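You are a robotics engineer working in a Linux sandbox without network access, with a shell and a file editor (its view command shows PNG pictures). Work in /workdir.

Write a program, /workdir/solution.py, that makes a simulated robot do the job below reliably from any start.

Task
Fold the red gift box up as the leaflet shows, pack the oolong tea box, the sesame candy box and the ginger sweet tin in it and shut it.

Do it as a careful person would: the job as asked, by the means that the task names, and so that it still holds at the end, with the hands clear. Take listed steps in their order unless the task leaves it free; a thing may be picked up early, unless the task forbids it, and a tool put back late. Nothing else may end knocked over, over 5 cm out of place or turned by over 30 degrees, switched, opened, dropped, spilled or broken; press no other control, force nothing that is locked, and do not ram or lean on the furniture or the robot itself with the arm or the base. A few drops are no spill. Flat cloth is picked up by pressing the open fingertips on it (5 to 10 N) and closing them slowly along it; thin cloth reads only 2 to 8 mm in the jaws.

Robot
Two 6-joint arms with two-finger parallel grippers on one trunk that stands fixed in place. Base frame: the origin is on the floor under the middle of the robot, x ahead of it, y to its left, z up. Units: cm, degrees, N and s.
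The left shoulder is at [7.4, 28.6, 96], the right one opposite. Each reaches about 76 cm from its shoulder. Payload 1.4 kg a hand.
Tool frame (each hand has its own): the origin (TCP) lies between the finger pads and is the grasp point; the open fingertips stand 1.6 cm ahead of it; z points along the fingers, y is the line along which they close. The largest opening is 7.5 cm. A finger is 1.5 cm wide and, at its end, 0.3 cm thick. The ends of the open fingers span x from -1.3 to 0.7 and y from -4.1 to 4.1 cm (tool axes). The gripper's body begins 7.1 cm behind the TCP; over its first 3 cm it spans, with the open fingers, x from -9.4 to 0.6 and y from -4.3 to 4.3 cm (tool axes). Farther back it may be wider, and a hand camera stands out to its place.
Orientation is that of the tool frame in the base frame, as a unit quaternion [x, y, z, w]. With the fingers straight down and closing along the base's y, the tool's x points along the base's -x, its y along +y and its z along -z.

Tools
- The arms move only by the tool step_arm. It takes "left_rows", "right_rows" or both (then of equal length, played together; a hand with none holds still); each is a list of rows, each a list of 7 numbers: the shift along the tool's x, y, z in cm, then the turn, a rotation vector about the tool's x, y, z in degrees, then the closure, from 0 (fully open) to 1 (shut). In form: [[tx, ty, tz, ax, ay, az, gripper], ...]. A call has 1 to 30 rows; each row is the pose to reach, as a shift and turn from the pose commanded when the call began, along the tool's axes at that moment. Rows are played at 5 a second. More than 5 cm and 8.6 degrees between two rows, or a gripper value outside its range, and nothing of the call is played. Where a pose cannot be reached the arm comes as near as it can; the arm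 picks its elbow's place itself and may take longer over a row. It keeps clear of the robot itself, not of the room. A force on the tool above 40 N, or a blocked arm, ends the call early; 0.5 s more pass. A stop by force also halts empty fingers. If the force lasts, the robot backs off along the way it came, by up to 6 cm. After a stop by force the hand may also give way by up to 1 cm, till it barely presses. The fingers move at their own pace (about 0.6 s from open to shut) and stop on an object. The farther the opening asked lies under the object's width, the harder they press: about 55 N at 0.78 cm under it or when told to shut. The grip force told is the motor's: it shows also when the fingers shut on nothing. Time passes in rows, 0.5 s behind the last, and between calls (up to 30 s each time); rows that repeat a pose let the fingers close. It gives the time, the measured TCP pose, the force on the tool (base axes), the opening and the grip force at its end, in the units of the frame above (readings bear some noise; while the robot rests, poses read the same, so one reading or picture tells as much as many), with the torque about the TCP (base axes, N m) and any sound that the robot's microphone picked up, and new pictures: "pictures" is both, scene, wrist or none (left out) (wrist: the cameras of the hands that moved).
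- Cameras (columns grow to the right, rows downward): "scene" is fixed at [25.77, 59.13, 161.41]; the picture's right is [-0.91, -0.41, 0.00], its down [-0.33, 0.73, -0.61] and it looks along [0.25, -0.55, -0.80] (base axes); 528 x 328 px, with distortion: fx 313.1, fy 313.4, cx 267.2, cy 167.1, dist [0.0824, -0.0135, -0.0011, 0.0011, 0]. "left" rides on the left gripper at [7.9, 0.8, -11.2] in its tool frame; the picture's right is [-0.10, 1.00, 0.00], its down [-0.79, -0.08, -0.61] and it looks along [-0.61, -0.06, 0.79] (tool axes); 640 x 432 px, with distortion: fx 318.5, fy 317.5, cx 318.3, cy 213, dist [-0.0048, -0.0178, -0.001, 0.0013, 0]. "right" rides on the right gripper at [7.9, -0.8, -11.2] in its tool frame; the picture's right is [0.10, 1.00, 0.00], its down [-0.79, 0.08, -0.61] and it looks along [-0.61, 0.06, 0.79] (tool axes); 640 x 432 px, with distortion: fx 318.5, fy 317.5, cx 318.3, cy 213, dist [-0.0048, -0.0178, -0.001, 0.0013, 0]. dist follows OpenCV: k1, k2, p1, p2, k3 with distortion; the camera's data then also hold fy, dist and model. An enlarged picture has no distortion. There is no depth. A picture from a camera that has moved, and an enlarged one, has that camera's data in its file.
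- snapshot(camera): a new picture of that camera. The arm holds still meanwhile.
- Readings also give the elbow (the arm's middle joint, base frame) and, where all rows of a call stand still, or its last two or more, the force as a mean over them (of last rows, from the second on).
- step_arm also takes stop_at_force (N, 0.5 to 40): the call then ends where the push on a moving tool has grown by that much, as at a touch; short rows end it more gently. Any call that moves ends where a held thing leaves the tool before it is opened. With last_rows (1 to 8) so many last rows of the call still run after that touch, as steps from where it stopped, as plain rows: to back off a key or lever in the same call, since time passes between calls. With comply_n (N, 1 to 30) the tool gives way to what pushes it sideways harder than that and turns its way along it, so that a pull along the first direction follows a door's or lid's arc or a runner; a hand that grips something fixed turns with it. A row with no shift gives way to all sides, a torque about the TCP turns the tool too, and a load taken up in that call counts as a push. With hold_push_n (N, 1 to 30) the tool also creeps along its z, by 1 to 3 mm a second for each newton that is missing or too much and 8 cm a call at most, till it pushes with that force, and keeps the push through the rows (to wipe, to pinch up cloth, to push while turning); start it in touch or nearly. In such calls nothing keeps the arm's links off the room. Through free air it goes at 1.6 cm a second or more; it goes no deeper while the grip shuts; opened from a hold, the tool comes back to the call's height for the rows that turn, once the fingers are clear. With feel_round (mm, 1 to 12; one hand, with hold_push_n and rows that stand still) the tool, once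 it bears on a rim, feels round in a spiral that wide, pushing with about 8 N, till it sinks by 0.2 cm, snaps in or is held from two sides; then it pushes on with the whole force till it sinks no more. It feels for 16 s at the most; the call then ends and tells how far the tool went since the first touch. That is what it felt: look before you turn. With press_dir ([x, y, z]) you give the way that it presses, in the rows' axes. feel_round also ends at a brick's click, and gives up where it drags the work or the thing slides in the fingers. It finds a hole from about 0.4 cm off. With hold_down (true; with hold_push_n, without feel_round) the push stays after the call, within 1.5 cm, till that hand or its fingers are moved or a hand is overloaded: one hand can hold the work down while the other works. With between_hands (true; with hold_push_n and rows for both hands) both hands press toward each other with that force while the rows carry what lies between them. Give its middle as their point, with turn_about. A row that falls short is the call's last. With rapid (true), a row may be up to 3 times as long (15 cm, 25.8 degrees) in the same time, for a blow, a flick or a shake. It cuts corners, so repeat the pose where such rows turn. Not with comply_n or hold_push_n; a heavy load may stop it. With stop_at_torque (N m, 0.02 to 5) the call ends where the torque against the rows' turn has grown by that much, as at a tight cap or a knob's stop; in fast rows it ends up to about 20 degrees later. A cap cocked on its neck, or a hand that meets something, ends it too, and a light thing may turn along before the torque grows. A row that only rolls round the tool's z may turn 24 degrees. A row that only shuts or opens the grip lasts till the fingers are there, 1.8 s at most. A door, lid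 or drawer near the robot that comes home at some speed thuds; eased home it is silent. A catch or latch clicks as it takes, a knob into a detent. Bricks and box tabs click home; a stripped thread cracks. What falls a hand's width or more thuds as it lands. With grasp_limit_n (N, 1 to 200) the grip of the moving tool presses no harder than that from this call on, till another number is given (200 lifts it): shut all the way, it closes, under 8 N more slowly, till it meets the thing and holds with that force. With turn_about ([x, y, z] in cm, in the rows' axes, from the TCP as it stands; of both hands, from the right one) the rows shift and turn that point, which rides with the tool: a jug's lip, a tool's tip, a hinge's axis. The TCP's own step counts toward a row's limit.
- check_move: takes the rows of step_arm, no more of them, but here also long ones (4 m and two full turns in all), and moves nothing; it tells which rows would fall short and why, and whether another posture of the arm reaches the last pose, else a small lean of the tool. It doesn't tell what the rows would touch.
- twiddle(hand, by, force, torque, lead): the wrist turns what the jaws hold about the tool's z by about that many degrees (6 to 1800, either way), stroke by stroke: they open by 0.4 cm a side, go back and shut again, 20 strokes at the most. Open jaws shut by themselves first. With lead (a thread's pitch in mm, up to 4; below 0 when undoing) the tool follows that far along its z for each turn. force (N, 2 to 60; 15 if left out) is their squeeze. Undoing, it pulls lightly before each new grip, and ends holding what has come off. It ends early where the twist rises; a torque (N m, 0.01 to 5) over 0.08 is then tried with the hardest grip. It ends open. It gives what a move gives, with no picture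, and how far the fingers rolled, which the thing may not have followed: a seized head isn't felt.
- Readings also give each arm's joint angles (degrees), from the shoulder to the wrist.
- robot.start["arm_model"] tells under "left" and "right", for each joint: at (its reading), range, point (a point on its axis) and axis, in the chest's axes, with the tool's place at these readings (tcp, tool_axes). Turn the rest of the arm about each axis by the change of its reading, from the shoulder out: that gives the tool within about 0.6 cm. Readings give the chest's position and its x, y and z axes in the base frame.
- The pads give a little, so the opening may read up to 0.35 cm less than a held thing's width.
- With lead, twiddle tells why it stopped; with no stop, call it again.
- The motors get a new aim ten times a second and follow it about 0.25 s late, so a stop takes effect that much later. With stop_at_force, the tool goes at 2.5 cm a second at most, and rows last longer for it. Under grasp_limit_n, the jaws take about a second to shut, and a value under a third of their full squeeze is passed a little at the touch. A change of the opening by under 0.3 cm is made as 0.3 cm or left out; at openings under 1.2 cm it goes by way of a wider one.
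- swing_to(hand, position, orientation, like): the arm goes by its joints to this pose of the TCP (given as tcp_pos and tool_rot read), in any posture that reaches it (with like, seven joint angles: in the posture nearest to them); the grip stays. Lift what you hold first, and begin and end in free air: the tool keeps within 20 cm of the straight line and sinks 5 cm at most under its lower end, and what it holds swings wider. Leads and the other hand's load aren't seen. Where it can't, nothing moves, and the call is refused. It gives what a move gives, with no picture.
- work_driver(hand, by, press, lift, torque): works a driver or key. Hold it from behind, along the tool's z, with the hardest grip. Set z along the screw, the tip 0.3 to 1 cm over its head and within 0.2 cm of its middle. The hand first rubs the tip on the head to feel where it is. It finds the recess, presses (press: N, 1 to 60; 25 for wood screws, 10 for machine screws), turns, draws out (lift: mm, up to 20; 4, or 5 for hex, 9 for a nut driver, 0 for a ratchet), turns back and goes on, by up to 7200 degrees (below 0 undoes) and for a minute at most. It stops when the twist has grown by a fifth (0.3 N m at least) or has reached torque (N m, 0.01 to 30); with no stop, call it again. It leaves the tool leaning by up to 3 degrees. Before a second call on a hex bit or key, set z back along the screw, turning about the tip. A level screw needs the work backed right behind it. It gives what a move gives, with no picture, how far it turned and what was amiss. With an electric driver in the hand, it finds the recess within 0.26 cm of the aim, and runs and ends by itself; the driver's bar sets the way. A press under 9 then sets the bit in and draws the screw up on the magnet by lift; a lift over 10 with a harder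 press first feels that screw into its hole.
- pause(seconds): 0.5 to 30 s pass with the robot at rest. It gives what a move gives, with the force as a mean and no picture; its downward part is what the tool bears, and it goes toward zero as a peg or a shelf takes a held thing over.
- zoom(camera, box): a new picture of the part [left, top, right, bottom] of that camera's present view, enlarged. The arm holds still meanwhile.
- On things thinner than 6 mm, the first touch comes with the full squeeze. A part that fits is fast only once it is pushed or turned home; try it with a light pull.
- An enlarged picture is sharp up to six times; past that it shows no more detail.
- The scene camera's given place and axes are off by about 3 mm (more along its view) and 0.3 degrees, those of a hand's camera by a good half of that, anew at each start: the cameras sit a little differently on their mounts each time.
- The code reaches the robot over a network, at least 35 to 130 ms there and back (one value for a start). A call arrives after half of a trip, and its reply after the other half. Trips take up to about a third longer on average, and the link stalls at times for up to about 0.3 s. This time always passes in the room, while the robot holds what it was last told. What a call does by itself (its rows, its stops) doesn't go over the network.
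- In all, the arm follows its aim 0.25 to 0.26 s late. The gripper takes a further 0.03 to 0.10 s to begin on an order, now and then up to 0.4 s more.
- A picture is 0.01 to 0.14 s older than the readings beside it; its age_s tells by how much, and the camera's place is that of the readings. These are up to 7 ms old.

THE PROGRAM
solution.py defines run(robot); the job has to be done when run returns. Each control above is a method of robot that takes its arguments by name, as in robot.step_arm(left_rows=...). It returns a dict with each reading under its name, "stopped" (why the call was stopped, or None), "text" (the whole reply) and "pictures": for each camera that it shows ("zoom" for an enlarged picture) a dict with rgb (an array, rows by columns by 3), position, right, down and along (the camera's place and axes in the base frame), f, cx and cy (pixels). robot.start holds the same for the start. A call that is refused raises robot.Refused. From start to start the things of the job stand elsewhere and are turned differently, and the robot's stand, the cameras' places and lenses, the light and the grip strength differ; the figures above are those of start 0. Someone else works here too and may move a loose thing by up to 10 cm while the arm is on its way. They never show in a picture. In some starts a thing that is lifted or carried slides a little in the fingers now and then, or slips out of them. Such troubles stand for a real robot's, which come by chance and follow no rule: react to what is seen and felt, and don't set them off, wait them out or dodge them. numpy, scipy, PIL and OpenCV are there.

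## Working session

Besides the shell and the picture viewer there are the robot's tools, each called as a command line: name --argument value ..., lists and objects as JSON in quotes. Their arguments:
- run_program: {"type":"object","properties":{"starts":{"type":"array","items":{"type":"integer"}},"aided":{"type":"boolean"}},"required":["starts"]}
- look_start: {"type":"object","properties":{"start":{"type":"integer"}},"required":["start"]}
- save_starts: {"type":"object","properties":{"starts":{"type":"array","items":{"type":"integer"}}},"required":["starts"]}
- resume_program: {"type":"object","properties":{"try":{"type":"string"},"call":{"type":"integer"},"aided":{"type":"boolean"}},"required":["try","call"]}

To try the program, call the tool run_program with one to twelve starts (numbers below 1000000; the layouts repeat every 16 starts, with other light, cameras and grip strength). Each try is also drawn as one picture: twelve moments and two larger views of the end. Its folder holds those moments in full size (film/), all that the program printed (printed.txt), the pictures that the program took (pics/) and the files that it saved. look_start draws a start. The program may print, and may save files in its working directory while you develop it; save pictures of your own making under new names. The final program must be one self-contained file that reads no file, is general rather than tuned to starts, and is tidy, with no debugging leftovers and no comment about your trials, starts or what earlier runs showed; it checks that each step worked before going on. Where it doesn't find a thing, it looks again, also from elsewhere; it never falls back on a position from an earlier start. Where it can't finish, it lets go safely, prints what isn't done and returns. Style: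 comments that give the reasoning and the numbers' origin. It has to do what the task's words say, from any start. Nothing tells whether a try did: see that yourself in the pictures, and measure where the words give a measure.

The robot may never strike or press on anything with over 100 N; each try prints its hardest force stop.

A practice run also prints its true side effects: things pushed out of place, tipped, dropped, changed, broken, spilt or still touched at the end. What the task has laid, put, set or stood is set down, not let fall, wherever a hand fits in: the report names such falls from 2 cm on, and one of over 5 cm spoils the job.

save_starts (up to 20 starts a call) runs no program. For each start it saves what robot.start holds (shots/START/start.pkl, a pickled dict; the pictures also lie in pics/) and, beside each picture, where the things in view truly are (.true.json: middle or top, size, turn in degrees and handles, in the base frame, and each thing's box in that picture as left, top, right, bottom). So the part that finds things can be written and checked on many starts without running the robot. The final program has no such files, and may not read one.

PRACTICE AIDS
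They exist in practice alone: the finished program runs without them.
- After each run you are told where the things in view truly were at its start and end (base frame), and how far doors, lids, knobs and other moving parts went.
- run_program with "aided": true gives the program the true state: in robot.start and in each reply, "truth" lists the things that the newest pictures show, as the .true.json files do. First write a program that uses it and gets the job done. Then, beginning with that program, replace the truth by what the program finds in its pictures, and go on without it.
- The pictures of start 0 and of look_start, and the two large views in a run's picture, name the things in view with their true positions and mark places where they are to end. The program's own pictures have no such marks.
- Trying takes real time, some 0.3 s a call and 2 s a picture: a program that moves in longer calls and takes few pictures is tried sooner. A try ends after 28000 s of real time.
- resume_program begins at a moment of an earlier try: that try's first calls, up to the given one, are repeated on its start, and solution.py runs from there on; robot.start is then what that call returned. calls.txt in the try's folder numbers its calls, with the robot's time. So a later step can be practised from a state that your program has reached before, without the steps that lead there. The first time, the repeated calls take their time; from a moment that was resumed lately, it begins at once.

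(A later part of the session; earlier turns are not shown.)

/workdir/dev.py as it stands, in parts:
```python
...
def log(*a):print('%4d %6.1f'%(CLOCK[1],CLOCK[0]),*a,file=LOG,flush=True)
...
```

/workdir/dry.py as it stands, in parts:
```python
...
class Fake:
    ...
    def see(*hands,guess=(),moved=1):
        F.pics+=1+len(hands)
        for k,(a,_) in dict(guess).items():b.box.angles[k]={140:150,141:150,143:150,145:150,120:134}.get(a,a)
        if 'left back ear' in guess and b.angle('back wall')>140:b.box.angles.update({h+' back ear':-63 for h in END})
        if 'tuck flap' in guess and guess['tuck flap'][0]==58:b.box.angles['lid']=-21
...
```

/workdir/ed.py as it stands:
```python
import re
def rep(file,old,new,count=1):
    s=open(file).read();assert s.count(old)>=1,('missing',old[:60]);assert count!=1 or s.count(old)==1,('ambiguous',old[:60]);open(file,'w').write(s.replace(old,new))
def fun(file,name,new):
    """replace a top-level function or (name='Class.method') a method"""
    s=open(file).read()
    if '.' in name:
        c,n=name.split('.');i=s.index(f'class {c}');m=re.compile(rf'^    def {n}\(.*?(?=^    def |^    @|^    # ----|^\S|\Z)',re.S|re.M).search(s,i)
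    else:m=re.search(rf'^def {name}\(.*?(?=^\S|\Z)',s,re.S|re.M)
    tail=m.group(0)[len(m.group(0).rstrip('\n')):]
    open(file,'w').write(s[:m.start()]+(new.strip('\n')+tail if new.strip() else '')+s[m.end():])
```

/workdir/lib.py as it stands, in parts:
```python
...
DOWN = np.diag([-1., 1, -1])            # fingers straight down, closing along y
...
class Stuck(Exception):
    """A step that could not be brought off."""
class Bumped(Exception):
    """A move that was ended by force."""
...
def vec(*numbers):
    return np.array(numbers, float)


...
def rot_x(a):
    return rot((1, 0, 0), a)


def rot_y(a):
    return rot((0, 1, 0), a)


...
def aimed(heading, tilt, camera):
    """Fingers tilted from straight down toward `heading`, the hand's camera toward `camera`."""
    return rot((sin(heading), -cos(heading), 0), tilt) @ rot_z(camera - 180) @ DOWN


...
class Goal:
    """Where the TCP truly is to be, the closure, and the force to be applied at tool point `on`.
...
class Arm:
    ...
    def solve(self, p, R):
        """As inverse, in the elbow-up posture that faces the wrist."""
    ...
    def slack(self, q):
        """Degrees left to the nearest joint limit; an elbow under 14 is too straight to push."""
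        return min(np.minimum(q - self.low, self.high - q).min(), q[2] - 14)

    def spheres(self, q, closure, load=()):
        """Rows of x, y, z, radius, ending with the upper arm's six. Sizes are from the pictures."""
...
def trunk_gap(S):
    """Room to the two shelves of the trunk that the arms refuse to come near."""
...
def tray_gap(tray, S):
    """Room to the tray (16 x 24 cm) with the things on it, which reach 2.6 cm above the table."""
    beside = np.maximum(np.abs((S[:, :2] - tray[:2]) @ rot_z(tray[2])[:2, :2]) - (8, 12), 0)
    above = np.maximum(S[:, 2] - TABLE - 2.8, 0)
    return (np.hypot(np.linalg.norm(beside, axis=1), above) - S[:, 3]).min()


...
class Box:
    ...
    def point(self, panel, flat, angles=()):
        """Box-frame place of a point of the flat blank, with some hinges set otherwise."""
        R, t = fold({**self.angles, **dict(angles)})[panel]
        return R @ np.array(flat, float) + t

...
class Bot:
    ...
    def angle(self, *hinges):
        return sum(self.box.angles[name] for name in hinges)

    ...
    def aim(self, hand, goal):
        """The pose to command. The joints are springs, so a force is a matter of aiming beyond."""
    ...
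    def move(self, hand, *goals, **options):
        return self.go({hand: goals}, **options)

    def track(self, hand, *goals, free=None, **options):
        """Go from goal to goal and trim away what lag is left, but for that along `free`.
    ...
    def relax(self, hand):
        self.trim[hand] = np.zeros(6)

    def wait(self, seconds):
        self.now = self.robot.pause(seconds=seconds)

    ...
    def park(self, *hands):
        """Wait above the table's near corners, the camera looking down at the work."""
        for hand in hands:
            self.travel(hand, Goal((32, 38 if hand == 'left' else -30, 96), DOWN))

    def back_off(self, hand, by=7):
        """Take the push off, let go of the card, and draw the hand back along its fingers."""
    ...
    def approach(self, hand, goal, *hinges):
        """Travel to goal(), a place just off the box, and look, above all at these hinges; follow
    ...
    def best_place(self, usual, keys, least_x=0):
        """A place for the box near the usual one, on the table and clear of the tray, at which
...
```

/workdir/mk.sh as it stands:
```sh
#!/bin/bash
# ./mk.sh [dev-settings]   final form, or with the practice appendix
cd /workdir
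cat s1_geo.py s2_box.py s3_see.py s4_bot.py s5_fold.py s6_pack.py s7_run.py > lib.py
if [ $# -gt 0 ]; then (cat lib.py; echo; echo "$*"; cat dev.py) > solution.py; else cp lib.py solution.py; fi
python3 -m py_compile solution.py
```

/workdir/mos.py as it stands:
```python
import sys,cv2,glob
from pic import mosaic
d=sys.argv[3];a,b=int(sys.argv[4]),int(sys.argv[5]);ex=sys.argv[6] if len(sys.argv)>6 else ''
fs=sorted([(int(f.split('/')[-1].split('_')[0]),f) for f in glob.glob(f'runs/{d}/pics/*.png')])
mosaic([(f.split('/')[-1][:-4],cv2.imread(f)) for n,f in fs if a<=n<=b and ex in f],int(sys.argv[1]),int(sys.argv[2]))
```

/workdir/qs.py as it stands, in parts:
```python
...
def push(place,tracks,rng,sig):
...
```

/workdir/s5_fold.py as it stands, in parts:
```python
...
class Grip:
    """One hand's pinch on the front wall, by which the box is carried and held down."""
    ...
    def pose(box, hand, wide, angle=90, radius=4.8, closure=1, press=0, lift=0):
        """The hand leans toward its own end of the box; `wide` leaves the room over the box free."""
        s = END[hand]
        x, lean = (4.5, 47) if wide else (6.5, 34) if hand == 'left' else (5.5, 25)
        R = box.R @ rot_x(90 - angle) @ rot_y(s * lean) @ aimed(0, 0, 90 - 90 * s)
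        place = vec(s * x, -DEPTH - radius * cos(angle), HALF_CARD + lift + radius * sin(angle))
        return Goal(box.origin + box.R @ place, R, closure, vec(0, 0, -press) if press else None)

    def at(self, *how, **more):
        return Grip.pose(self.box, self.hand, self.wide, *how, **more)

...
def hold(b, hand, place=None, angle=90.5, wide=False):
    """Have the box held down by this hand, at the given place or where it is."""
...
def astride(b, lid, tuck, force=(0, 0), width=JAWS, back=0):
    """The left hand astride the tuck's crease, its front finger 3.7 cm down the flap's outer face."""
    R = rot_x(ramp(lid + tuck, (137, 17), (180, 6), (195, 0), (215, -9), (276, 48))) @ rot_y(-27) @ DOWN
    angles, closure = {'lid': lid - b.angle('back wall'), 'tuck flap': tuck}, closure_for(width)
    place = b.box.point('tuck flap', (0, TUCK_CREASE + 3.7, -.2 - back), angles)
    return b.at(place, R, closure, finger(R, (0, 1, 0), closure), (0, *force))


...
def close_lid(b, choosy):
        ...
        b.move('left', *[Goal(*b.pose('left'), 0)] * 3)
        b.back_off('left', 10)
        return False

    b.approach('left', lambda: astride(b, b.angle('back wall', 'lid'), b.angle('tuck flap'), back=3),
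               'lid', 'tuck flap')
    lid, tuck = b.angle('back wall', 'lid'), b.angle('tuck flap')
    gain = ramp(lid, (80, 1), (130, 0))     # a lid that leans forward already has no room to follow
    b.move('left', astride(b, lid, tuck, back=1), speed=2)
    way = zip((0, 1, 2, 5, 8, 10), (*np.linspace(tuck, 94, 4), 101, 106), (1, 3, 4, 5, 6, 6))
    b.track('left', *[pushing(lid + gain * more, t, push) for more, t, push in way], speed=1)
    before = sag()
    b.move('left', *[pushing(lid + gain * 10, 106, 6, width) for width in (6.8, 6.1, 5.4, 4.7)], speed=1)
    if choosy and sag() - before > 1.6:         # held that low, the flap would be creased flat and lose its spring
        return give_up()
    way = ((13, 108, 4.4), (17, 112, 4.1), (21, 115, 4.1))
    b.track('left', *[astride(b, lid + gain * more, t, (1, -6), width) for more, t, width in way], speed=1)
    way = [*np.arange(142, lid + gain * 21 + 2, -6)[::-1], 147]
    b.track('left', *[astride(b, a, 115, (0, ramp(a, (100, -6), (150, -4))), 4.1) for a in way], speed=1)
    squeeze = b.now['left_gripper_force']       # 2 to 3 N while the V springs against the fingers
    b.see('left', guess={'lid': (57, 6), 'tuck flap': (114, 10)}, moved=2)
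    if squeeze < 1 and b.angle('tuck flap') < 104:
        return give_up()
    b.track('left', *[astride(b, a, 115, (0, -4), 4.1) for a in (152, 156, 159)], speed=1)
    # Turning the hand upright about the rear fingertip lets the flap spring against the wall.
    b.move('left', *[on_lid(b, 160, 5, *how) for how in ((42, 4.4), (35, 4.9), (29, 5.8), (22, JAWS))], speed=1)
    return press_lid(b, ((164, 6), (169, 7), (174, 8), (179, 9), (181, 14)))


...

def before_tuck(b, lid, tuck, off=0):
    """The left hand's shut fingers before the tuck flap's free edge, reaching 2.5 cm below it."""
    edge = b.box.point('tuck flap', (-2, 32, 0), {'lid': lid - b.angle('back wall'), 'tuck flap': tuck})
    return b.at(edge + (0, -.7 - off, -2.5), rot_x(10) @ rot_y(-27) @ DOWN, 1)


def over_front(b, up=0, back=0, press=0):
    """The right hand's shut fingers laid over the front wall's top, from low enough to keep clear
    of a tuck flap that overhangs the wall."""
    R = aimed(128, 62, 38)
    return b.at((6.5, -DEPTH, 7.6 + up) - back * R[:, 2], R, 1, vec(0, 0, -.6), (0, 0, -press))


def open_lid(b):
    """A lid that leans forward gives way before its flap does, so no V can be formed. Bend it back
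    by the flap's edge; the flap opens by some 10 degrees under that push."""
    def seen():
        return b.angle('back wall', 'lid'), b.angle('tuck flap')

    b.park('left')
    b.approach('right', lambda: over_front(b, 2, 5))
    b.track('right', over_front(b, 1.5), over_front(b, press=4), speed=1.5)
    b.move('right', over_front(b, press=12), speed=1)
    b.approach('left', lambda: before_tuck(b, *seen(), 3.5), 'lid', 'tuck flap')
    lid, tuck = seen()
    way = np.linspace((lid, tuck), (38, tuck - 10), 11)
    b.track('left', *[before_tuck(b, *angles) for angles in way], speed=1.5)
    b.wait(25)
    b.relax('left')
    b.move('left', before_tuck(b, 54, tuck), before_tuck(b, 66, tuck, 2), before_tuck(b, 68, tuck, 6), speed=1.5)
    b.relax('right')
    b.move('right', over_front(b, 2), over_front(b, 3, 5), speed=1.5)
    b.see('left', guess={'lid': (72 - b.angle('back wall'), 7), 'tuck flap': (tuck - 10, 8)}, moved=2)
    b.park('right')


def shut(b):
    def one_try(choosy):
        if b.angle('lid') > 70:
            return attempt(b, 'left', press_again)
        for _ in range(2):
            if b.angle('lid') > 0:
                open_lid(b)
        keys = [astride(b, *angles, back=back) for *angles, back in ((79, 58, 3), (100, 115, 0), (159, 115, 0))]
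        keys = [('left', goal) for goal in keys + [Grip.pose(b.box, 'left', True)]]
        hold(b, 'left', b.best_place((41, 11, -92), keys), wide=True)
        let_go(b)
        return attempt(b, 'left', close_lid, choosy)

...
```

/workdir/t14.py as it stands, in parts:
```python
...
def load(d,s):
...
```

```bash
cd /workdir && sed -n '/^def into_box/,/^def hand_gaps/p;/^def pick/,/^def make_ready/p' s6_pack.py | grep -v '^$'; ls runs/094_start152/pics | grep png | sort -n | sed -n '/^6[5-9]/,/^8[4-9]/p' | tr '\n' ' '
```

```text
def into_box(b, item, tilt, spot, width):
    """The way down into the box: through its middle, then aside and leaning, until the item's
    lower edge touches the floor. Tilted, the hand's broad back clears the left wall."""
    low = 2 * HALF_CARD + HOLD * cos(item.lean) + item.size[1] / 2 * abs(sin(item.lean))
    return [b.at((spot[0], y, z), rot_x(lean) @ aimed(180, tilt, 0), closure_for(width), PADS)
            for y, z, lean in ((-.8, 12, 4), (.2 * spot[1], 8, .2 * item.lean), (.6 * spot[1], 5.5, .6 * item.lean),
                               (spot[1], 4.2, item.lean), (spot[1], low, item.lean))]
def hand_gaps(b, goal, frames):
def pick(b, item):
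    """Home in on the item with the hand's camera and lift it with a light grip."""
    def over(*how):
        return over_item(item, *plan, *how)
    def shift():
        """By how much a new picture moves the item's corners; None if it does not show the item."""
        before = item.corners(item.place)
        if fit_item(item, b.view('right')):
            return np.abs(item.corners(item.place) - before).max()
    for _ in range(4):      # till it is seen where it was expected
        plan, tilt = plan_grasp(b, item)
        b.travel('right', over(8))
        moved = shift()
        if moved is None or moved < 3:
            break
    for _ in range(4):
        if moved is not None and moved < 5:
            b.track('right', over(3.2), speed=2)
            moved = shift()
        if moved is None or moved < .7:
            break
    if moved is None or moved > 1.5:
        item.missed += [item.place] * (moved is None)
        item.place = None
        return
    b.track('right', over(2.8), over(1), over(0), speed=1.2)
    if b.pose('right')[0][2] < over(0).p[2] + .8:       # else a finger has landed on something
        b.move('right', *[over(0, 0)] * 8, grasp_limit_n=9)
    if abs(b.width('right') - item.size[1]) > .7:
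        item.plans.append(plan)
        b.relax('right')
        b.move('right', *[over(0)] * 3, over(8))
        item.place = None
        return
    p, R, item.tilt = over(0).p, over(0).R, tilt
    b.load['right'] = [(*R.T @ (corner - p), .3) for corner in item.corners(item.place)]
    b.move('right', over(1, 0), over(5, 0), speed=1.5)
    if b.width('right') < item.size[1] - 1:
        raise Dropped
def let_item_go(b, item, spot, rise=0):
    """Slide the item along the floor till the hand is over the spot, open, and leave the box."""
    held, opened = ([goal.shifted((0, 0, rise)) for goal in into_box(b, item, item.tilt, spot, width)]
                    for width in (0, item.size[1] + 1.1))
    b.track('right', held[-1], held[-1], speed=1)
    b.load['right'] = []
    b.move('right', *[opened[-1]] * 4)
    b.move('right', *opened[-2::-1], speed=1.5)
    b.relax('right')
def set_down(b, item):
    """Carry the item into the box, allowing for any slip in the fingers, and let it go."""
    b.approach('right', lambda: into_box(b, item, item.tilt, item.spot, 0)[0])
    p, R = b.pose('right')
    unslipped = vec(*p + R @ PADS - (0, 0, HOLD), b.box.place[2])
    item.place, item.level = unslipped.copy(), unslipped[2]
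    fit_item(item, b.view('right'))
    if b.width('right') < 1:
        raise Dropped
    tipped = abs(item.place[3] - unslipped[3]) > 8      # the fit takes it for level, and so turns it
    along, _, up = np.clip((item.place - unslipped)[:3] @ b.box.R, (-2, 0, -.8), (2, 0, 0)) * (not tipped)
    spot = item.spot[0] - along * (not item.round), item.spot[1]    # the fingers hide too much of the tin
    # A long box goes down midway between the side walls, where it has room to come level if it has
    # tipped in the fingers. The hand then has to give way as the box pivots on its lower end.
    way = into_box(b, item, item.tilt, spot if item.round else (-1, spot[1]), 0)
    b.track('right', *[goal.shifted((0, 0, -up)) for goal in way[1:]], speed=1.5)
    bottom = way[-1].shifted((0, 0, -up))
    for _ in range(5):
        lag = (b.pose('right')[0] - bottom.p) @ b.box.R
        if lag[2] < .9:
            break
        b.relax('right')
        bottom = bottom.shifted(np.clip(lag[0], -.7, .7) * b.box.R[:, 0])
        b.move('right', Goal(bottom.p, bottom.R, force=vec(0, 0, -5)), speed=1)
    let_item_go(b, item, spot, -up)
def look_in(b, item=None):
    """Look down into the box, which also sets the arm's offsets right for working in it."""
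    b.approach('right', lambda: over_box(b, item))
    b.look('right')
def over_box(b, item=None):
    """The camera looks ahead of the fingers, so for the box's right end it has to stand further back."""
    x, tilt = (5, 9) if item and item.spot[0] > 0 else (2.5, 14)
    return b.at((x, -1, 13), rot_x(4) @ aimed(180, tilt, 0), 0, PADS)
def lies_in_box(b, item, nowhere_else=False):
    """Whether the item is seen in the box. A sighting on top of its double only counts when it
    has been looked for everywhere else."""
    look_in(b, item)
    item.place = vec(*b.box.origin + b.box.R @ (*item.spot, 2 * HALF_CARD), b.box.place[2])
    item.level = item.place[2]
    if fit_item(item, b.view('right'), play=0):
        inside = (np.abs((item.place[:3] - b.box.origin) @ b.box.R)[:2] < (9, 6)).all()
        if inside and (nowhere_else or not (item.double and item.double.covers(item.place))):
            return True
    item.place = None
    return False
def bring_in(b, item):
    """An item that slips out on the way is found and picked up again."""
    for _ in range(10):
        try:
            if not b.load['right']:
                if item.place is None and not find_item(b, item):
                    if item.tilt and lies_in_box(b, item, nowhere_else=True):
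                        return
                    raise Stuck(f'the {item.name} is nowhere to be seen')
                pick(b, item)
            if b.load['right']:
                set_down(b, item)
                if lies_in_box(b, item):
                    return
        except (Dropped, Bumped):
            if abs(b.width('right') - item.size[1]) > .7 or not b.load['right']:
                b.load['right'], item.place = [], None
            near_box = np.linalg.norm(b.tip('right')[:2]) < 18
            b.back_off('right')
            if near_box and item.tilt and not b.load['right'] and lies_in_box(b, item):
                return
    raise Stuck(f'the {item.name} cannot be brought into the box')
def slide_item(b, item):
    """Take the item again where it lies in the box, and slide it to its spot."""
    x, y, _ = (item.place[:3] - b.box.origin) @ b.box.R
    at = x if item.round else np.clip(x, -3, 1)
    way = into_box(b, item, item.tilt, (at, y - ramp(item.lean, (-17, -.4), (17, .4))), item.size[1] + 1.6)
    b.travel('right', way[0])
    b.track('right', *way[1:], speed=1.5)
    b.move('right', *[Goal(way[-1].p, way[-1].R, 1)] * 8, grasp_limit_n=9)
    let_item_go(b, item, (at + item.spot[0] - x, item.spot[1]))
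def pack(b, item):
    """See that the item lies in the box, and within its part of the floor."""
    for _ in range(3):
        if not (item.tilt and lies_in_box(b, item)):
            bring_in(b, item)
        x = (item.corners(item.place) - b.box.origin) @ b.box.R[:, 0]
        if -WINGS < x.min() and x.max() < item.limit:
            return
        attempt(b, 'right', slide_item, item)
def check_packing(b, things):
    """One thing may have pushed another aside."""
    for item in things[:-1]:
        item.limit = WINGS
        pack(b, item)
def make_ready(b):
684_zoom.png 685_right.png 689_zoom.png 691_zoom.png 692_left.png 693_right.png 711_zoom.png 712_left.png 713_right.png 717_zoom.png 728_zoom.png 729_right.png 730_right.png 731_scene.png 732_right.png 734_scene.png 735_right.png 737_right.png 739_right.png 747_zoom.png 748_right.png 749_right.png 760_zoom.png 761_right.png 762_right.png 763_right.png 764_scene.png 765_right.png 768_right.png 770_right.png 778_zoom.png 779_right.png 780_right.png 795_zoom.png 796_right.png 798_zoom.png 799_right.png 800_right.png 801_right.png 802_scene.png 803_right.png 806_right.png 808_right.png 815_zoom.png 816_right.png 817_right.png 832_zoom.png 833_right.png 834_right.png 835_right.png 837_zoom.png 838_right.png 839_right.png 840_right.png 
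```

```bash
cd /workdir && python3 mos.py 4 400 094_start152 768 801 right
```

```text
(no output)
```

View /workdir/v.png

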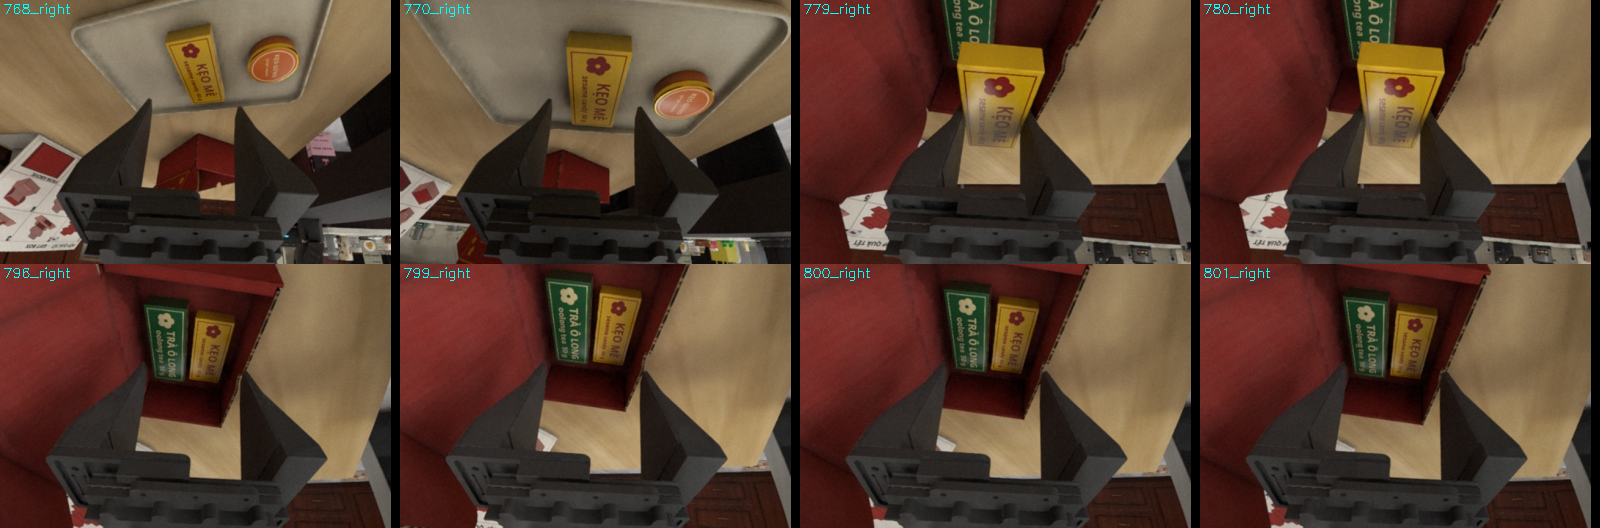

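```bash
cd /workdir && python3 - <<'E'
from ed import *
f='s5_fold.py'
rep(f,"""    b.move('left', astride(b, lid, tuck, back=1), speed=2)
    way = zip""","""    # The stretched arm sags, and a finger that lands near the crease would let the V pop out.
    b.track('left', *[astride(b, lid, tuck, back=back) for back in (2.5, 1.7, 1)], speed=1.5)
    way = zip""")
rep(f,"if squeeze < 1 and b.angle('tuck flap') < 104:","if squeeze < 1 and (b.angle('tuck flap') < 104 or b.angle('lid') > 68):")
fun(f,'before_tuck','''def before_tuck(b, lid, tuck, off=0):
    """The left hand's shut fingers before the tuck flap's free edge, reaching 2.5 cm below it; near
    the end that is held down, so that the box does not swing round."""
    edge = b.box.point('tuck flap', (3, 32, 0), {'lid': lid - b.angle('back wall'), 'tuck flap': tuck})
    return b.at(edge + (0, -.7 - off, -2.5), rot_x(10) @ rot_y(-27) @ DOWN, 1)
''')
fun(f,'over_front','''def on_corner(b, up=0, back=0, press=0):
    """The right hand's shut fingers laid over the right wall's front end, from the side: there
    they keep clear of the wing, of a tuck flap that overhangs the front wall, and of the trunk."""
    R = aimed(90, 54, 0)
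    return b.at((10.3, -5.2, 7.6 + up) - back * R[:, 2], R, 1, vec(0, 0, -.6), (0, 0, -press))
''')
fun(f,'open_lid','''def open_lid(b):
    """A lid that leans forward gives way before its flap does, so no V can be formed. Bend it back
    by the flap's edge; the flap opens by some 10 degrees under that push."""
    def seen():
        return b.angle('back wall', 'lid'), b.angle('tuck flap')

    b.park('left')
    b.approach('right', lambda: on_corner(b, 1, 6))
    b.track('right', on_corner(b, 1, 3), on_corner(b, 1), on_corner(b, press=4), speed=1.5)
    b.move('right', on_corner(b, press=12), speed=1)
    if np.linalg.norm(b.pose('right')[0] - b.goal['right'].p) > 1.8:        # the box would tip over
        raise Stuck('the box cannot be held down to open its lid again')
    b.approach('left', lambda: before_tuck(b, *seen(), 3.5), 'lid', 'tuck flap')
    lid, tuck = seen()
    way = np.linspace((lid, tuck), (38, tuck - 10), 11)
    b.track('left', *[before_tuck(b, *angles) for angles in way], speed=1.5)
    b.wait(25)
    b.relax('left')
    b.move('left', before_tuck(b, 54, tuck), before_tuck(b, 66, tuck, 2), before_tuck(b, 68, tuck, 6), speed=1.5)
    b.relax('right')
    b.move('right', on_corner(b, 2), on_corner(b, 2, 6), speed=1.5)
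    b.see('left', guess={'lid': (72 - b.angle('back wall'), 7), 'tuck flap': (tuck - 10, 8)}, moved=2)
    b.park('right')
''')
rep(f,"""        keys = [astride(b, *angles, back=back) for *angles, back in ((79, 58, 3), (100, 115, 0), (159, 115, 0))]
        keys = [('left', goal) for goal in keys + [Grip.pose(b.box, 'left', True)]]
        hold(b, 'left', b.best_place((41, 11, -92), keys), wide=True)
""","""        keys = [astride(b, b.angle('back wall', 'lid'), b.angle('tuck flap'), back=4),
                astride(b, 100, 115), astride(b, 159, 115), Grip.pose(b.box, 'left', True)]
        place = b.best_place((40, 11, -91), [('left', goal) for goal in keys])
        for _ in range(2):      # a carry falls short by up to 2.5 cm, more than the reach over the flap allows
            hold(b, 'left', place, wide=True)
""")
E
cat >> dev.py <<'E'
FAIL=globals().get('FAIL')
if FAIL:
    _cl=close_lid;FAILS=[0]
    def close_lid(b,choosy):
        if FAILS[0]:return _cl(b,choosy)
        FAILS[0]=1;see=b.see
        def fake(*a,guess=(),**k):
            see(*a,guess=guess,**k)
            if dict(guess).get('tuck flap')==(114,10):log('FORCED');raise Bumped('forced')
        b.see=fake
        try:return _cl(b,choosy)
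        except Bumped:
            b.move('left',*[Goal(*b.pose('left'),0)]*3);b.back_off('left',10);return False
        finally:del b.see
E
./mk.sh && cat > t35.py <<'E'
from t14 import *
for d in sorted(glob.glob('runs/091_start*')):
  try:b=load(d,15)
  except Exception:continue
  keys = [astride(b, b.angle('back wall', 'lid'), b.angle('tuck flap'), back=4), astride(b, 100, 115), astride(b, 159, 115), Grip.pose(b.box, 'left', True)]
  p=b.best_place((40, 11, -91), [('left', goal) for goal in keys]);b.box.place=p
  g=astride(b, b.angle('back wall', 'lid'), b.angle('tuck flap'), back=3);q=b.arm['left'].solve(*b.aim('left',g))[0]
  out=[]
  for g in (on_corner(b,1,6),on_corner(b)):
    q2,m=b.arm['right'].solve(g.p,g.R);S=b.arm['right'].spheres(q2,1);out+=[trunk_gap(S),tray_gap(b.tray,S),m]
  for a in((125,63),(90,58),(38,53)):
    g=before_tuck(b,*a);q3,m=b.arm['left'].solve(g.p,g.R);out+=[b.arm['left'].slack(q3),m]
  print(d[-3:],b.edge,p,q,np.array(out))
E
python3 t35.py; timeout 300 python3 dry.py 0 | tail -3
```

```text
129 16.5 [ 40.  11. -91.] [ 19.2  39.2  49.8  66.1  70.9 -72.5] [ 1.7 11.6  0.   1.4  7.5  0.  50.   0.  39.5  0.  20.1  0. ]
131 23.5 [ 40.  11. -91.] [ 20.5  36.9  53.9  63.3  71.7 -71.2] [ 1.7 11.9  0.   1.4  7.4  0.  50.   0.  39.5  0.  20.1  0. ]
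132 23.5 [ 40.  11. -91.] [ 18.2  39.9  50.2  65.4  68.8 -71.6] [ 1.7 19.2  0.   1.4 16.7  0.  50.   0.  39.5  0.  20.2  0. ]
135 22.5 [ 40.  11. -91.] [ 18.2  39.2  50.9  66.   68.5 -72.8] [ 1.7 19.1  0.   1.4 15.   0.  50.   0.  39.5  0.  20.1  0. ]
136 18.5 [ 40.  11. -91.] [ 19.2  39.3  50.2  62.9  69.  -71.1] [ 1.7 14.1  0.   1.4 11.   0.  50.   0.  39.5  0.  20.1  0. ]
137 22.5 [ 40.  11. -91.] [ 18.6  38.2  52.1  66.1  70.1 -73.4] [ 1.7 11.3  0.   1.4  6.4  0.  50.   0.  39.5  0.  20.1  0. ]
138 17.5 [ 40.  11. -91.] [ 18.2  38.4  50.6  64.7  68.7 -68.5] [ 1.7 16.4  0.   1.4 12.6  0.  50.   0.  39.5  0.  20.1  0. ]
139 27.5 [ 40.  11. -91.] [ 17.6  43.   45.   69.7  68.3 -70.7] [ 1.7 26.4  0.   1.4 23.   0.  50.   0.  39.5  0.  20.2  0. ]
140 32.5 [ 40.  11. -91.] [ 17.8  41.9  46.   69.   68.2 -70.4] [ 1.7 25.9  0.   1.4 21.2  0.  50.   0.  39.5  0.  20.2  0. ]
0 calls 530 pics 146 t 1163 cpu 20 drags 1 [45. 13.  0.] [ 42.5  22.  -89. ] [ 42.8  12.  -89. ] [  41.   12. -122.] [ 42.5  12.  -91. ] [ 42.5  12.  -91. ] [ 40.  11. -91.] [(125, 20, -10, 20), (125, 25, 0, 25), (210, 15, 0, 15)]
    drag:1329lr trunk-0.2; __init__:1359l trunk-0.2; __init__:1360l trunk-0.2; carry:1393l trunk-0.1; press_lid:2296l trunk-0.2
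```

```bash
cd /workdir && cp lib.py old/lib_095.py && ./mk.sh "MODE='vision';FILM=0;WATCH='tuck|lid';FAIL=1"
```

```text
(no output)
```

run_program --starts '[146,153,154,155,156,157,158,159,160,161,163,168]' --aided true

```text
start 146: the program ran to its end; ended at 1670 s after 1048 calls; force stops 0; side effects: none; picture: runs/095_start146/film.png
truly, at the start (base frame, cm): red gift box middle [37.0, 13.0, 74.1], turned -45.0 degrees; oolong tea box middle [40.7, -19.0, 75.5], turned -164.0 degrees; red gift box inside top [37.3, 13.3, 74.3], turned -45.0 degrees; sesame candy box middle [42.8, -26.3, 75.3], turned -164.0 degrees; ginger sweet tin middle [44.9, -33.8, 75.3], turned -164.0 degrees; red gift box front wall middle [30.1, 6.2, 74.1], turned to 0.0 degrees (shut 90.0, open 0.0); gift tray middle [42.8, -26.3, 74.7], turned -164.0 degrees; red gift box left front ear middle [21.1, 15.4, 74.1], turned to -0.0 degrees (shut 90.0, open 0.0); red gift box left outer wall middle [27.4, 22.8, 74.1], turned to 0.0 degrees (shut 90.0, open 0.0); red gift box back wall middle [44.0, 19.9, 74.1], turned to -0.0 degrees (shut 90.0, open 0.0); red gift box left wall top middle [24.7, 25.5, 74.1], turned to 0.0 degrees (shut 90.0, open 0.0); red gift box right front ear middle [39.2, -2.9, 74.1], turned to -0.0 degrees (shut 90.0, open 0.0); red gift box right outer wall middle [46.7, 3.3, 74.1], turned to 0.0 degrees (shut 90.0, open 0.0); red gift box left back ear middle [34.8, 29.0, 74.1], turned to 0.0 degrees (shut 90.0, open 0.0); red gift box left inner wall middle [22.1, 28.1, 74.1], turned to 0.0 degrees (shut 90.0, open 0.0); red gift box right wall top middle [49.3, 0.6, 74.1], turned to 0.0 degrees (shut 90.0, open 0.0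)
truly, at the end (base frame, cm): red gift box middle [41.2, 10.8, 74.1], turned -89.0 degrees; gift tray middle [42.8, -26.1, 74.7], turned -164.0 degrees; red gift box left wall top middle [41.1, 20.8, 81.0], turned to 81.2 degrees (shut 90.0, open 0.0); red gift box left front ear middle [37.5, 20.8, 77.5], turned to 89.6 degrees (shut 90.0, open 0.0); red gift box left outer wall middle [41.1, 21.1, 77.6], turned to 89.7 degrees (shut 90.0, open 0.0); red gift box left inner wall middle [41.1, 20.4, 77.7], turned to 98.1 degrees (shut 90.0, open 0.0); red gift box left lid wing middle [41.2, 20.0, 78.2], turned to 90.9 degrees (shut 90.0, open 0.0); red gift box lid middle [41.3, 10.8, 80.7], turned to 91.3 degrees (shut 90.0, open 0.0); red gift box front wall middle [34.8, 10.7, 77.5], turned to 89.4 degrees (shut 90.0, open 0.0); red gift box tuck flap middle [35.1, 10.7, 77.4], turned to 88.3 degrees (shut 90.0, open 0.0); red gift box right wall top middle [41.4, 0.8, 80.9], turned to 92.9 degrees (shut 90.0, open 0.0); red gift box back wall middle [47.6, 10.9, 77.6], turned to 90.8 degrees (shut 90.0, open 0.0); red gift box right outer wall middle [41.4, 0.4, 77.6], turned to 89.6 degrees (shut 90.0, open 0.0); red gift box right inner wall middle [41.4, 1.2, 77.6], turned to 86.5 degrees (shut 90.0, open 0.0); red gift box right lid wing middle [41.4, 1.6, 78.2], turned to 89.4 degrees (shut 90.0, open 0.0)
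truly, parts that move: red gift box front wall turns from 90 (shut) to 0 (open) degrees: 0 at the start, 0 to 144.3 on the way, 89.4 at the end; red gift box left front ear turns from 90 (shut) to 0 (open) degrees: -0 at the start, -21.9 to 147.1 on the way, 89.6 at the end; red gift box left outer wall turns from 90 (shut) to 0 (open) degrees: 0 at the start, 0 to 90.4 on the way, 89.7 at the end; red gift box back wall turns from 90 (shut) to 0 (open) degrees: -0 at the start, -0 to 158.2 on the way, 90.8 at the end; red gift box left wall top turns from 90 (shut) to 0 (open) degrees: 0 at the start, 0 to 93.1 on the way, 81.2 at the end; red gift box right front ear turns from 90 (shut) to 0 (open) degrees: -0 at the start, -21.9 to 155.4 on the way, 89.6 at the end; red gift box right outer wall turns from 90 (shut) to 0 (open) degrees: 0 at the start, 0 to 90.6 on the way, 89.6 at the end; red gift box left back ear turns from 90 (shut) to 0 (open) degrees: 0 at the start, -65.1 to 152.7 on the way, 89.6 at the end
The box is folded, packed and shut.

start 153: the program ran to its end; ended at 1572 s after 979 calls; force stops 0; side effects: none; picture: runs/095_start153/film.png
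truly, at the start (base frame, cm): red gift box middle [43.3, 26.1, 74.1], turned -74.0 degrees; oolong tea box middle [45.5, -22.7, 75.5], turned 48.0 degrees; red gift box inside top [43.7, 26.2, 74.3], turned -74.0 degrees; sesame candy box middle [39.8, -17.7, 75.3], turned 48.0 degrees; ginger sweet tin middle [34.0, -12.5, 75.3], turned 48.0 degrees; red gift box front wall middle [33.9, 23.5, 74.1], turned to 0.0 degrees (shut 90.0, open 0.0); red gift box right front ear middle [37.5, 11.1, 74.1], turned to -0.0 degrees (shut 90.0, open 0.0); gift tray middle [39.8, -17.7, 74.7], turned 48.0 degrees; red gift box right outer wall middle [47.0, 12.9, 74.1], turned to 0.0 degrees (shut 90.0, open 0.0); red gift box right wall top middle [48.0, 9.3, 74.1], turned to 0.0 degrees (shut 90.0, open 0.0); red gift box left front ear middle [30.5, 35.9, 74.1], turned to -0.0 degrees (shut 90.0, open 0.0); red gift box right inner wall middle [49.0, 5.7, 74.1], turned to 0.0 degrees (shut 90.0, open 0.0); red gift box back wall middle [52.7, 28.7, 74.1], turned to -0.0 degrees (shut 90.0, open 0.0); red gift box right back ear middle [56.1, 16.3, 74.1], turned to 0.0 degrees (shut 90.0, open 0.0); red gift box left outer wall middle [39.6, 39.3, 74.1], turned to 0.0 degrees (shut 90.0, open 0.0); red gift box left wall top middle [38.6, 42.9, 74.1], turned to 0.0 degrees (shut 90.0, open 0.0)
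truly, at the end (base frame, cm): red gift box middle [42.0, 11.7, 74.1], turned -89.0 degrees; red gift box left wall top middle [41.9, 21.7, 81.0], turned to 79.1 degrees (shut 90.0, open 0.0); gift tray middle [40.0, -17.8, 74.7], turned 49.0 degrees; red gift box left front ear middle [38.4, 21.7, 77.5], turned to 89.6 degrees (shut 90.0, open 0.0); red gift box left outer wall middle [41.9, 22.0, 77.6], turned to 89.7 degrees (shut 90.0, open 0.0); red gift box left lid wing middle [42.0, 20.9, 78.2], turned to 89.2 degrees (shut 90.0, open 0.0); red gift box left inner wall middle [41.9, 21.3, 77.7], turned to 100.2 degrees (shut 90.0, open 0.0); red gift box lid middle [42.1, 11.7, 80.7], turned to 91.2 degrees (shut 90.0, open 0.0); red gift box front wall middle [35.6, 11.6, 77.5], turned to 89.4 degrees (shut 90.0, open 0.0); red gift box tuck flap middle [35.9, 11.6, 77.4], turned to 88.4 degrees (shut 90.0, open 0.0); red gift box right wall top middle [42.2, 1.7, 80.9], turned to 93.8 degrees (shut 90.0, open 0.0); red gift box back wall middle [48.4, 11.8, 77.6], turned to 90.9 degrees (shut 90.0, open 0.0); red gift box right outer wall middle [42.2, 1.3, 77.6], turned to 89.6 degrees (shut 90.0, open 0.0); red gift box right inner wall middle [42.2, 2.1, 77.6], turned to 85.6 degrees (shut 90.0, open 0.0); red gift box right lid wing middle [42.2, 2.5, 78.2], turned to 89.1 degrees (shut 90.0, open 0.0)
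truly, parts that move: red gift box front wall turns from 90 (shut) to 0 (open) degrees: 0 at the start, -0.1 to 142.2 on the way, 89.4 at the end; red gift box right front ear turns from 90 (shut) to 0 (open) degrees: -0 at the start, -15 to 153.6 on the way, 89.6 at the end; red gift box right outer wall turns from 90 (shut) to 0 (open) degrees: 0 at the start, 0 to 90.5 on the way, 89.6 at the end; red gift box right wall top turns from 90 (shut) to 0 (open) degrees: 0 at the start, -0.1 to 99.3 on the way, 93.8 at the end; red gift box left front ear turns from 90 (shut) to 0 (open) degrees: -0 at the start, -15 to 148.8 on the way, 89.6 at the end; red gift box right inner wall turns from 90 (shut) to 0 (open) degrees: 0 at the start, 0 to 110.8 on the way, 85.6 at the end; red gift box back wall turns from 90 (shut) to 0 (open) degrees: -0 at the start, -0 to 159 on the way, 90.9 at the end; red gift box right back ear turns from 90 (shut) to 0 (open) degrees: 0 at the start, -66.8 to 152 on the way, 89.6 at the end
The box is folded, packed and shut.

start 154: the program ran to its end; ended at 1598 s after 1034 calls; force stops 0; side effects: none; picture: runs/095_start154/film.png
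truly, at the start (base frame, cm): red gift box middle [39.4, 20.8, 74.1], turned -57.0 degrees; oolong tea box middle [33.8, -34.1, 75.5], turned 5.0 degrees; red gift box inside top [39.7, 21.0, 74.3], turned -57.0 degrees; sesame candy box middle [33.1, -26.5, 75.3], turned 5.0 degrees; ginger sweet tin middle [32.5, -18.8, 75.3], turned 5.0 degrees; red gift box front wall middle [31.2, 15.5, 74.1], turned to 0.0 degrees (shut 90.0, open 0.0); gift tray middle [33.1, -26.5, 74.7], turned 5.0 degrees; red gift box right front ear middle [38.3, 4.7, 74.1], turned to -0.0 degrees (shut 90.0, open 0.0); red gift box left front ear middle [24.2, 26.3, 74.1], turned to -0.0 degrees (shut 90.0, open 0.0); red gift box right outer wall middle [46.8, 9.3, 74.1], turned to 0.0 degrees (shut 90.0, open 0.0); red gift box left outer wall middle [31.9, 32.3, 74.1], turned to 0.0 degrees (shut 90.0, open 0.0); red gift box right wall top middle [48.9, 6.1, 74.1], turned to 0.0 degrees (shut 90.0, open 0.0); red gift box back wall middle [47.6, 26.1, 74.1], turned to -0.0 degrees (shut 90.0, open 0.0); red gift box left wall top middle [29.8, 35.5, 74.1], turned to 0.0 degrees (shut 90.0, open 0.0); red gift box right inner wall middle [50.9, 3.1, 74.1], turned to 0.0 degrees (shut 90.0, open 0.0); red gift box right back ear middle [54.5, 15.3, 74.1], turned to 0.0 degrees (shut 90.0, open 0.0)
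truly, at the end (base frame, cm): red gift box middle [40.2, 10.3, 74.1], turned -91.0 degrees; gift tray middle [33.6, -27.0, 74.7], turned 4.0 degrees; red gift box left wall top middle [40.3, 20.3, 81.0], turned to 79.6 degrees (shut 90.0, open 0.0); red gift box left outer wall middle [40.3, 20.7, 77.6], turned to 89.7 degrees (shut 90.0, open 0.0); red gift box left inner wall middle [40.3, 20.0, 77.7], turned to 99.7 degrees (shut 90.0, open 0.0); red gift box left lid wing middle [40.4, 19.6, 78.2], turned to 89.2 degrees (shut 90.0, open 0.0); red gift box lid middle [40.3, 10.3, 80.7], turned to 91.5 degrees (shut 90.0, open 0.0); red gift box front wall middle [33.8, 10.4, 77.5], turned to 89.4 degrees (shut 90.0, open 0.0); red gift box tuck flap middle [34.1, 10.4, 77.4], turned to 88.1 degrees (shut 90.0, open 0.0); red gift box back wall middle [46.5, 10.2, 77.6], turned to 90.6 degrees (shut 90.0, open 0.0); red gift box right wall top middle [40.0, 0.3, 80.9], turned to 91.7 degrees (shut 90.0, open 0.0); red gift box right outer wall middle [40.0, 0.0, 77.6], turned to 89.6 degrees (shut 90.0, open 0.0); red gift box right inner wall middle [40.0, 0.7, 77.6], turned to 87.7 degrees (shut 90.0, open 0.0); red gift box right lid wing middle [40.1, 1.2, 78.2], turned to 92.5 degrees (shut 90.0, open 0.0)
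truly, parts that move: red gift box front wall turns from 90 (shut) to 0 (open) degrees: 0 at the start, 0 to 146.4 on the way, 89.4 at the end; red gift box right front ear turns from 90 (shut) to 0 (open) degrees: -0 at the start, -27.8 to 155.3 on the way, 89.6 at the end; red gift box left front ear turns from 90 (shut) to 0 (open) degrees: -0 at the start, -27.8 to 156.6 on the way, 89.6 at the end; red gift box right outer wall turns from 90 (shut) to 0 (open) degrees: 0 at the start, 0 to 90.5 on the way, 89.6 at the end; red gift box left outer wall turns from 90 (shut) to 0 (open) degrees: 0 at the start, 0 to 90.5 on the way, 89.7 at the end; red gift box right wall top turns from 90 (shut) to 0 (open) degrees: 0 at the start, -0.1 to 92 on the way, 91.7 at the end; red gift box back wall turns from 90 (shut) to 0 (open) degrees: -0 at the start, -0 to 159.3 on the way, 90.6 at the end; red gift box left wall top turns from 90 (shut) to 0 (open) degrees: 0 at the start, 0 to 81.4 on the way, 79.6 at the end
The box is folded, packed and shut.

start 155: the program ran to its end; ended at 1701 s after 1105 calls; force stops 2, the hardest at 43 N; side effects: gift tea broken; gift candy broken; oolong tea box was let fall 3 cm into its place; picture: runs/095_start155/film.png
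truly, at the start (base frame, cm): red gift box middle [44.5, 5.3, 74.1], turned -53.0 degrees; oolong tea box middle [63.7, -29.4, 75.5], turned 87.0 degrees; red gift box inside top [44.8, 5.5, 74.3], turned -53.0 degrees; sesame candy box middle [56.1, -29.0, 75.3], turned 87.0 degrees; ginger sweet tin middle [48.3, -28.6, 75.3], turned 87.0 degrees; red gift box left front ear middle [29.0, 9.9, 74.1], turned to -0.0 degrees (shut 90.0, open 0.0); red gift box front wall middle [36.6, -0.5, 74.1], turned to 0.0 degrees (shut 90.0, open 0.0); red gift box left outer wall middle [36.3, 16.3, 74.1], turned to 0.0 degrees (shut 90.0, open 0.0); red gift box left wall top middle [34.1, 19.3, 74.1], turned to 0.0 degrees (shut 90.0, open 0.0); red gift box left inner wall middle [31.9, 22.3, 74.1], turned to 0.0 degrees (shut 90.0, open 0.0); red gift box right front ear middle [44.4, -10.8, 74.1], turned to -0.0 degrees (shut 90.0, open 0.0); gift tray middle [56.1, -29.0, 74.7], turned 87.0 degrees; red gift box left back ear middle [44.6, 21.4, 74.1], turned to 0.0 degrees (shut 90.0, open 0.0); red gift box back wall middle [52.4, 11.1, 74.1], turned to -0.0 degrees (shut 90.0, open 0.0); red gift box right outer wall middle [52.7, -5.8, 74.1], turned to 0.0 degrees (shut 90.0, open 0.0); red gift box right inner wall middle [57.1, -11.7, 74.1], turned to 0.0 degrees (shut 90.0, open 0.0)
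truly, at the end (base frame, cm): red gift box middle [39.1, 10.7, 74.1], turned -91.0 degrees; sesame candy box middle [35.1, 14.3, 75.2], turned -93.0 degrees; red gift box left wall top middle [39.2, 20.8, 81.0], turned to 80.6 degrees (shut 90.0, open 0.0); red gift box left lid wing middle [39.1, 19.9, 79.1], turned to 90.1 degrees (shut 90.0, open 0.0); red gift box left outer wall middle [39.2, 21.1, 77.6], turned to 89.7 degrees (shut 90.0, open 0.0); red gift box left inner wall middle [39.2, 20.4, 77.7], turned to 98.7 degrees (shut 90.0, open 0.0); red gift box lid middle [39.3, 10.7, 81.6], turned to 84.2 degrees (shut 90.0, open 0.0); red gift box tuck flap middle [33.1, 10.8, 79.2], turned to 94.5 degrees (shut 90.0, open 0.0); red gift box front wall middle [32.7, 10.8, 77.5], turned to 89.3 degrees (shut 90.0, open 0.0); gift tray middle [56.2, -29.0, 74.7], turned 87.0 degrees; red gift box back wall middle [45.5, 10.7, 77.6], turned to 89.6 degrees (shut 90.0, open 0.0); red gift box right wall top middle [39.0, 0.7, 80.9], turned to 92.9 degrees (shut 90.0, open 0.0); red gift box right front ear middle [35.4, 0.8, 77.5], turned to 89.6 degrees (shut 90.0, open 0.0); red gift box right outer wall middle [39.0, 0.4, 77.6], turned to 89.6 degrees (shut 90.0, open 0.0); red gift box right lid wing middle [38.9, 1.5, 79.1], turned to 89.7 degrees (shut 90.0, open 0.0)
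truly, parts that move: red gift box left front ear turns from 90 (shut) to 0 (open) degrees: -0 at the start, -18.8 to 148.5 on the way, 89.6 at the end; red gift box front wall turns from 90 (shut) to 0 (open) degrees: 0 at the start, 0 to 143.2 on the way, 89.3 at the end; red gift box left outer wall turns from 90 (shut) to 0 (open) degrees: 0 at the start, 0 to 90.4 on the way, 89.7 at the end; red gift box left wall top turns from 90 (shut) to 0 (open) degrees: 0 at the start, -0.1 to 82.3 on the way, 80.6 at the end; red gift box left inner wall turns from 90 (shut) to 0 (open) degrees: 0 at the start, 0 to 122.9 on the way, 98.7 at the end; red gift box right front ear turns from 90 (shut) to 0 (open) degrees: -0 at the start, -18.8 to 154.1 on the way, 89.6 at the end; red gift box left back ear turns from 90 (shut) to 0 (open) degrees: 0 at the start, -72.1 to 155.6 on the way, 89.6 at the end; red gift box back wall turns from 90 (shut) to 0 (open) degrees: -0 at the start, -0 to 160.5 on the way, 89.6 at the end
Giving up: the lid does not stay shut. Not done: shut the lid.

start 156: the program ran to its end; ended at 2064 s after 1341 calls; force stops 0; side effects: none; picture: runs/095_start156/film.png
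truly, at the start (base frame, cm): red gift box middle [44.1, 18.1, 74.1], turned -87.0 degrees; oolong tea box middle [64.2, -31.4, 75.5], turned 14.0 degrees; red gift box inside top [44.5, 18.2, 74.3], turned -87.0 degrees; sesame candy box middle [62.3, -24.0, 75.3], turned 14.0 degrees; ginger sweet tin middle [60.5, -16.4, 75.3], turned 14.0 degrees; red gift box front wall middle [34.4, 17.5, 74.1], turned to 0.0 degrees (shut 90.0, open 0.0); red gift box right front ear middle [35.3, 4.7, 74.1], turned to -0.0 degrees (shut 90.0, open 0.0); red gift box right outer wall middle [45.0, 4.4, 74.1], turned to 0.0 degrees (shut 90.0, open 0.0); red gift box right wall top middle [45.2, 0.7, 74.1], turned to 0.0 degrees (shut 90.0, open 0.0); red gift box left front ear middle [33.7, 30.4, 74.1], turned to -0.0 degrees (shut 90.0, open 0.0); red gift box right inner wall middle [45.4, -3.0, 74.1], turned to 0.0 degrees (shut 90.0, open 0.0); red gift box left outer wall middle [43.3, 31.9, 74.1], turned to 0.0 degrees (shut 90.0, open 0.0); red gift box back wall middle [53.9, 18.7, 74.1], turned to -0.0 degrees (shut 90.0, open 0.0); red gift box right back ear middle [54.6, 5.9, 74.1], turned to 0.0 degrees (shut 90.0, open 0.0); red gift box left wall top middle [43.1, 35.6, 74.1], turned to 0.0 degrees (shut 90.0, open 0.0); red gift box left back ear middle [53.0, 31.6, 74.1], turned to 0.0 degrees (shut 90.0, open 0.0)
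truly, at the end (base frame, cm): red gift box middle [37.4, 11.3, 74.1], turned -91.0 degrees; oolong tea box middle [41.3, 15.0, 75.4], turned 89.0 degrees; red gift box inside top [37.8, 11.3, 74.3], turned -91.0 degrees; sesame candy box middle [34.0, 15.8, 75.2], turned 89.0 degrees; ginger sweet tin middle [34.1, 7.8, 75.2], turned -12.0 degrees; red gift box left lid wing middle [38.9, 20.5, 85.4], turned to 90.5 degrees (shut 90.0, open 0.0); red gift box left wall top middle [37.5, 21.4, 81.0], turned to 87.9 degrees (shut 90.0, open 0.0); red gift box left outer wall middle [37.5, 21.7, 77.6], turned to 89.6 degrees (shut 90.0, open 0.0); red gift box tuck flap middle [35.2, 11.4, 91.3], turned to 76.5 degrees (shut 90.0, open 0.0); red gift box lid middle [41.0, 11.3, 86.5], turned to 28.2 degrees (shut 90.0, open 0.0); red gift box right wall top middle [37.1, -4.0, 79.1], turned to 53.1 degrees (shut 90.0, open 0.0); red gift box front wall middle [31.0, 11.4, 77.5], turned to 90.8 degrees (shut 90.0, open 0.0); red gift box right lid wing middle [39.8, -0.1, 86.0], turned to 28.7 degrees (shut 90.0, open 0.0); red gift box right inner wall middle [37.2, -0.7, 80.3], turned to 68.9 degrees (shut 90.0, open 0.0); red gift box back wall middle [43.8, 11.3, 77.6], turned to 88.9 degrees (shut 90.0, open 0.0); red gift box right outer wall middle [37.2, -1.5, 76.4], turned to 42.1 degrees (shut 90.0, open 0.0)
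truly, parts that move: red gift box front wall turns from 90 (shut) to 0 (open) degrees: 0 at the start, 0 to 141 on the way, 90.8 at the end; red gift box right front ear turns from 90 (shut) to 0 (open) degrees: -0 at the start, -12.5 to 149.7 on the way, 91.1 at the end; red gift box right outer wall turns from 90 (shut) to 0 (open) degrees: 0 at the start, 0 to 90.4 on the way, 42.1 at the end; red gift box right wall top turns from 90 (shut) to 0 (open) degrees: 0 at the start, -0.1 to 99.4 on the way, 53.1 at the end; red gift box left front ear turns from 90 (shut) to 0 (open) degrees: -0 at the start, -12.5 to 147.8 on the way, 89.6 at the end; red gift box right inner wall turns from 90 (shut) to 0 (open) degrees: 0 at the start, 0 to 105.8 on the way, 68.9 at the end; red gift box left outer wall turns from 90 (shut) to 0 (open) degrees: 0 at the start, -0.2 to 90.4 on the way, 89.6 at the end; red gift box back wall turns from 90 (shut) to 0 (open) degrees: -0 at the start, -0.1 to 161.1 on the way, 88.9 at the end
Giving up: the lid does not stay shut. Not done: shut the lid.

start 157: the program ran to its end; ended at 1548 s after 1015 calls; force stops 0; side effects: none; picture: runs/095_start157/film.png
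truly, at the start (base frame, cm): red gift box middle [48.8, 13.0, 74.1], turned -32.0 degrees; oolong tea box middle [35.1, -15.4, 75.5], turned -95.0 degrees; red gift box inside top [49.0, 13.3, 74.3], turned -32.0 degrees; sesame candy box middle [42.7, -16.0, 75.3], turned -95.0 degrees; ginger sweet tin middle [50.5, -16.6, 75.3], turned -95.0 degrees; red gift box left front ear middle [32.8, 11.6, 74.1], turned to -0.0 degrees (shut 90.0, open 0.0); gift tray middle [42.7, -16.0, 74.7], turned -95.0 degrees; red gift box left wall top middle [34.0, 22.2, 74.1], turned to 0.0 degrees (shut 90.0, open 0.0); red gift box left outer wall middle [37.1, 20.2, 74.1], turned to 0.0 degrees (shut 90.0, open 0.0); red gift box left inner wall middle [30.8, 24.1, 74.1], turned to 0.0 degrees (shut 90.0, open 0.0); red gift box front wall middle [43.7, 4.7, 74.1], turned to 0.0 degrees (shut 90.0, open 0.0); red gift box right front ear middle [54.6, -2.0, 74.1], turned to -0.0 degrees (shut 90.0, open 0.0); red gift box left back ear middle [43.0, 28.0, 74.1], turned to 0.0 degrees (shut 90.0, open 0.0); red gift box back wall middle [54.0, 21.3, 74.1], turned to -0.0 degrees (shut 90.0, open 0.0); red gift box right outer wall middle [60.5, 5.7, 74.1], turned to 0.0 degrees (shut 90.0, open 0.0); red gift box right wall top middle [63.7, 3.8, 74.1], turned to 0.0 degrees (shut 90.0, open 0.0)
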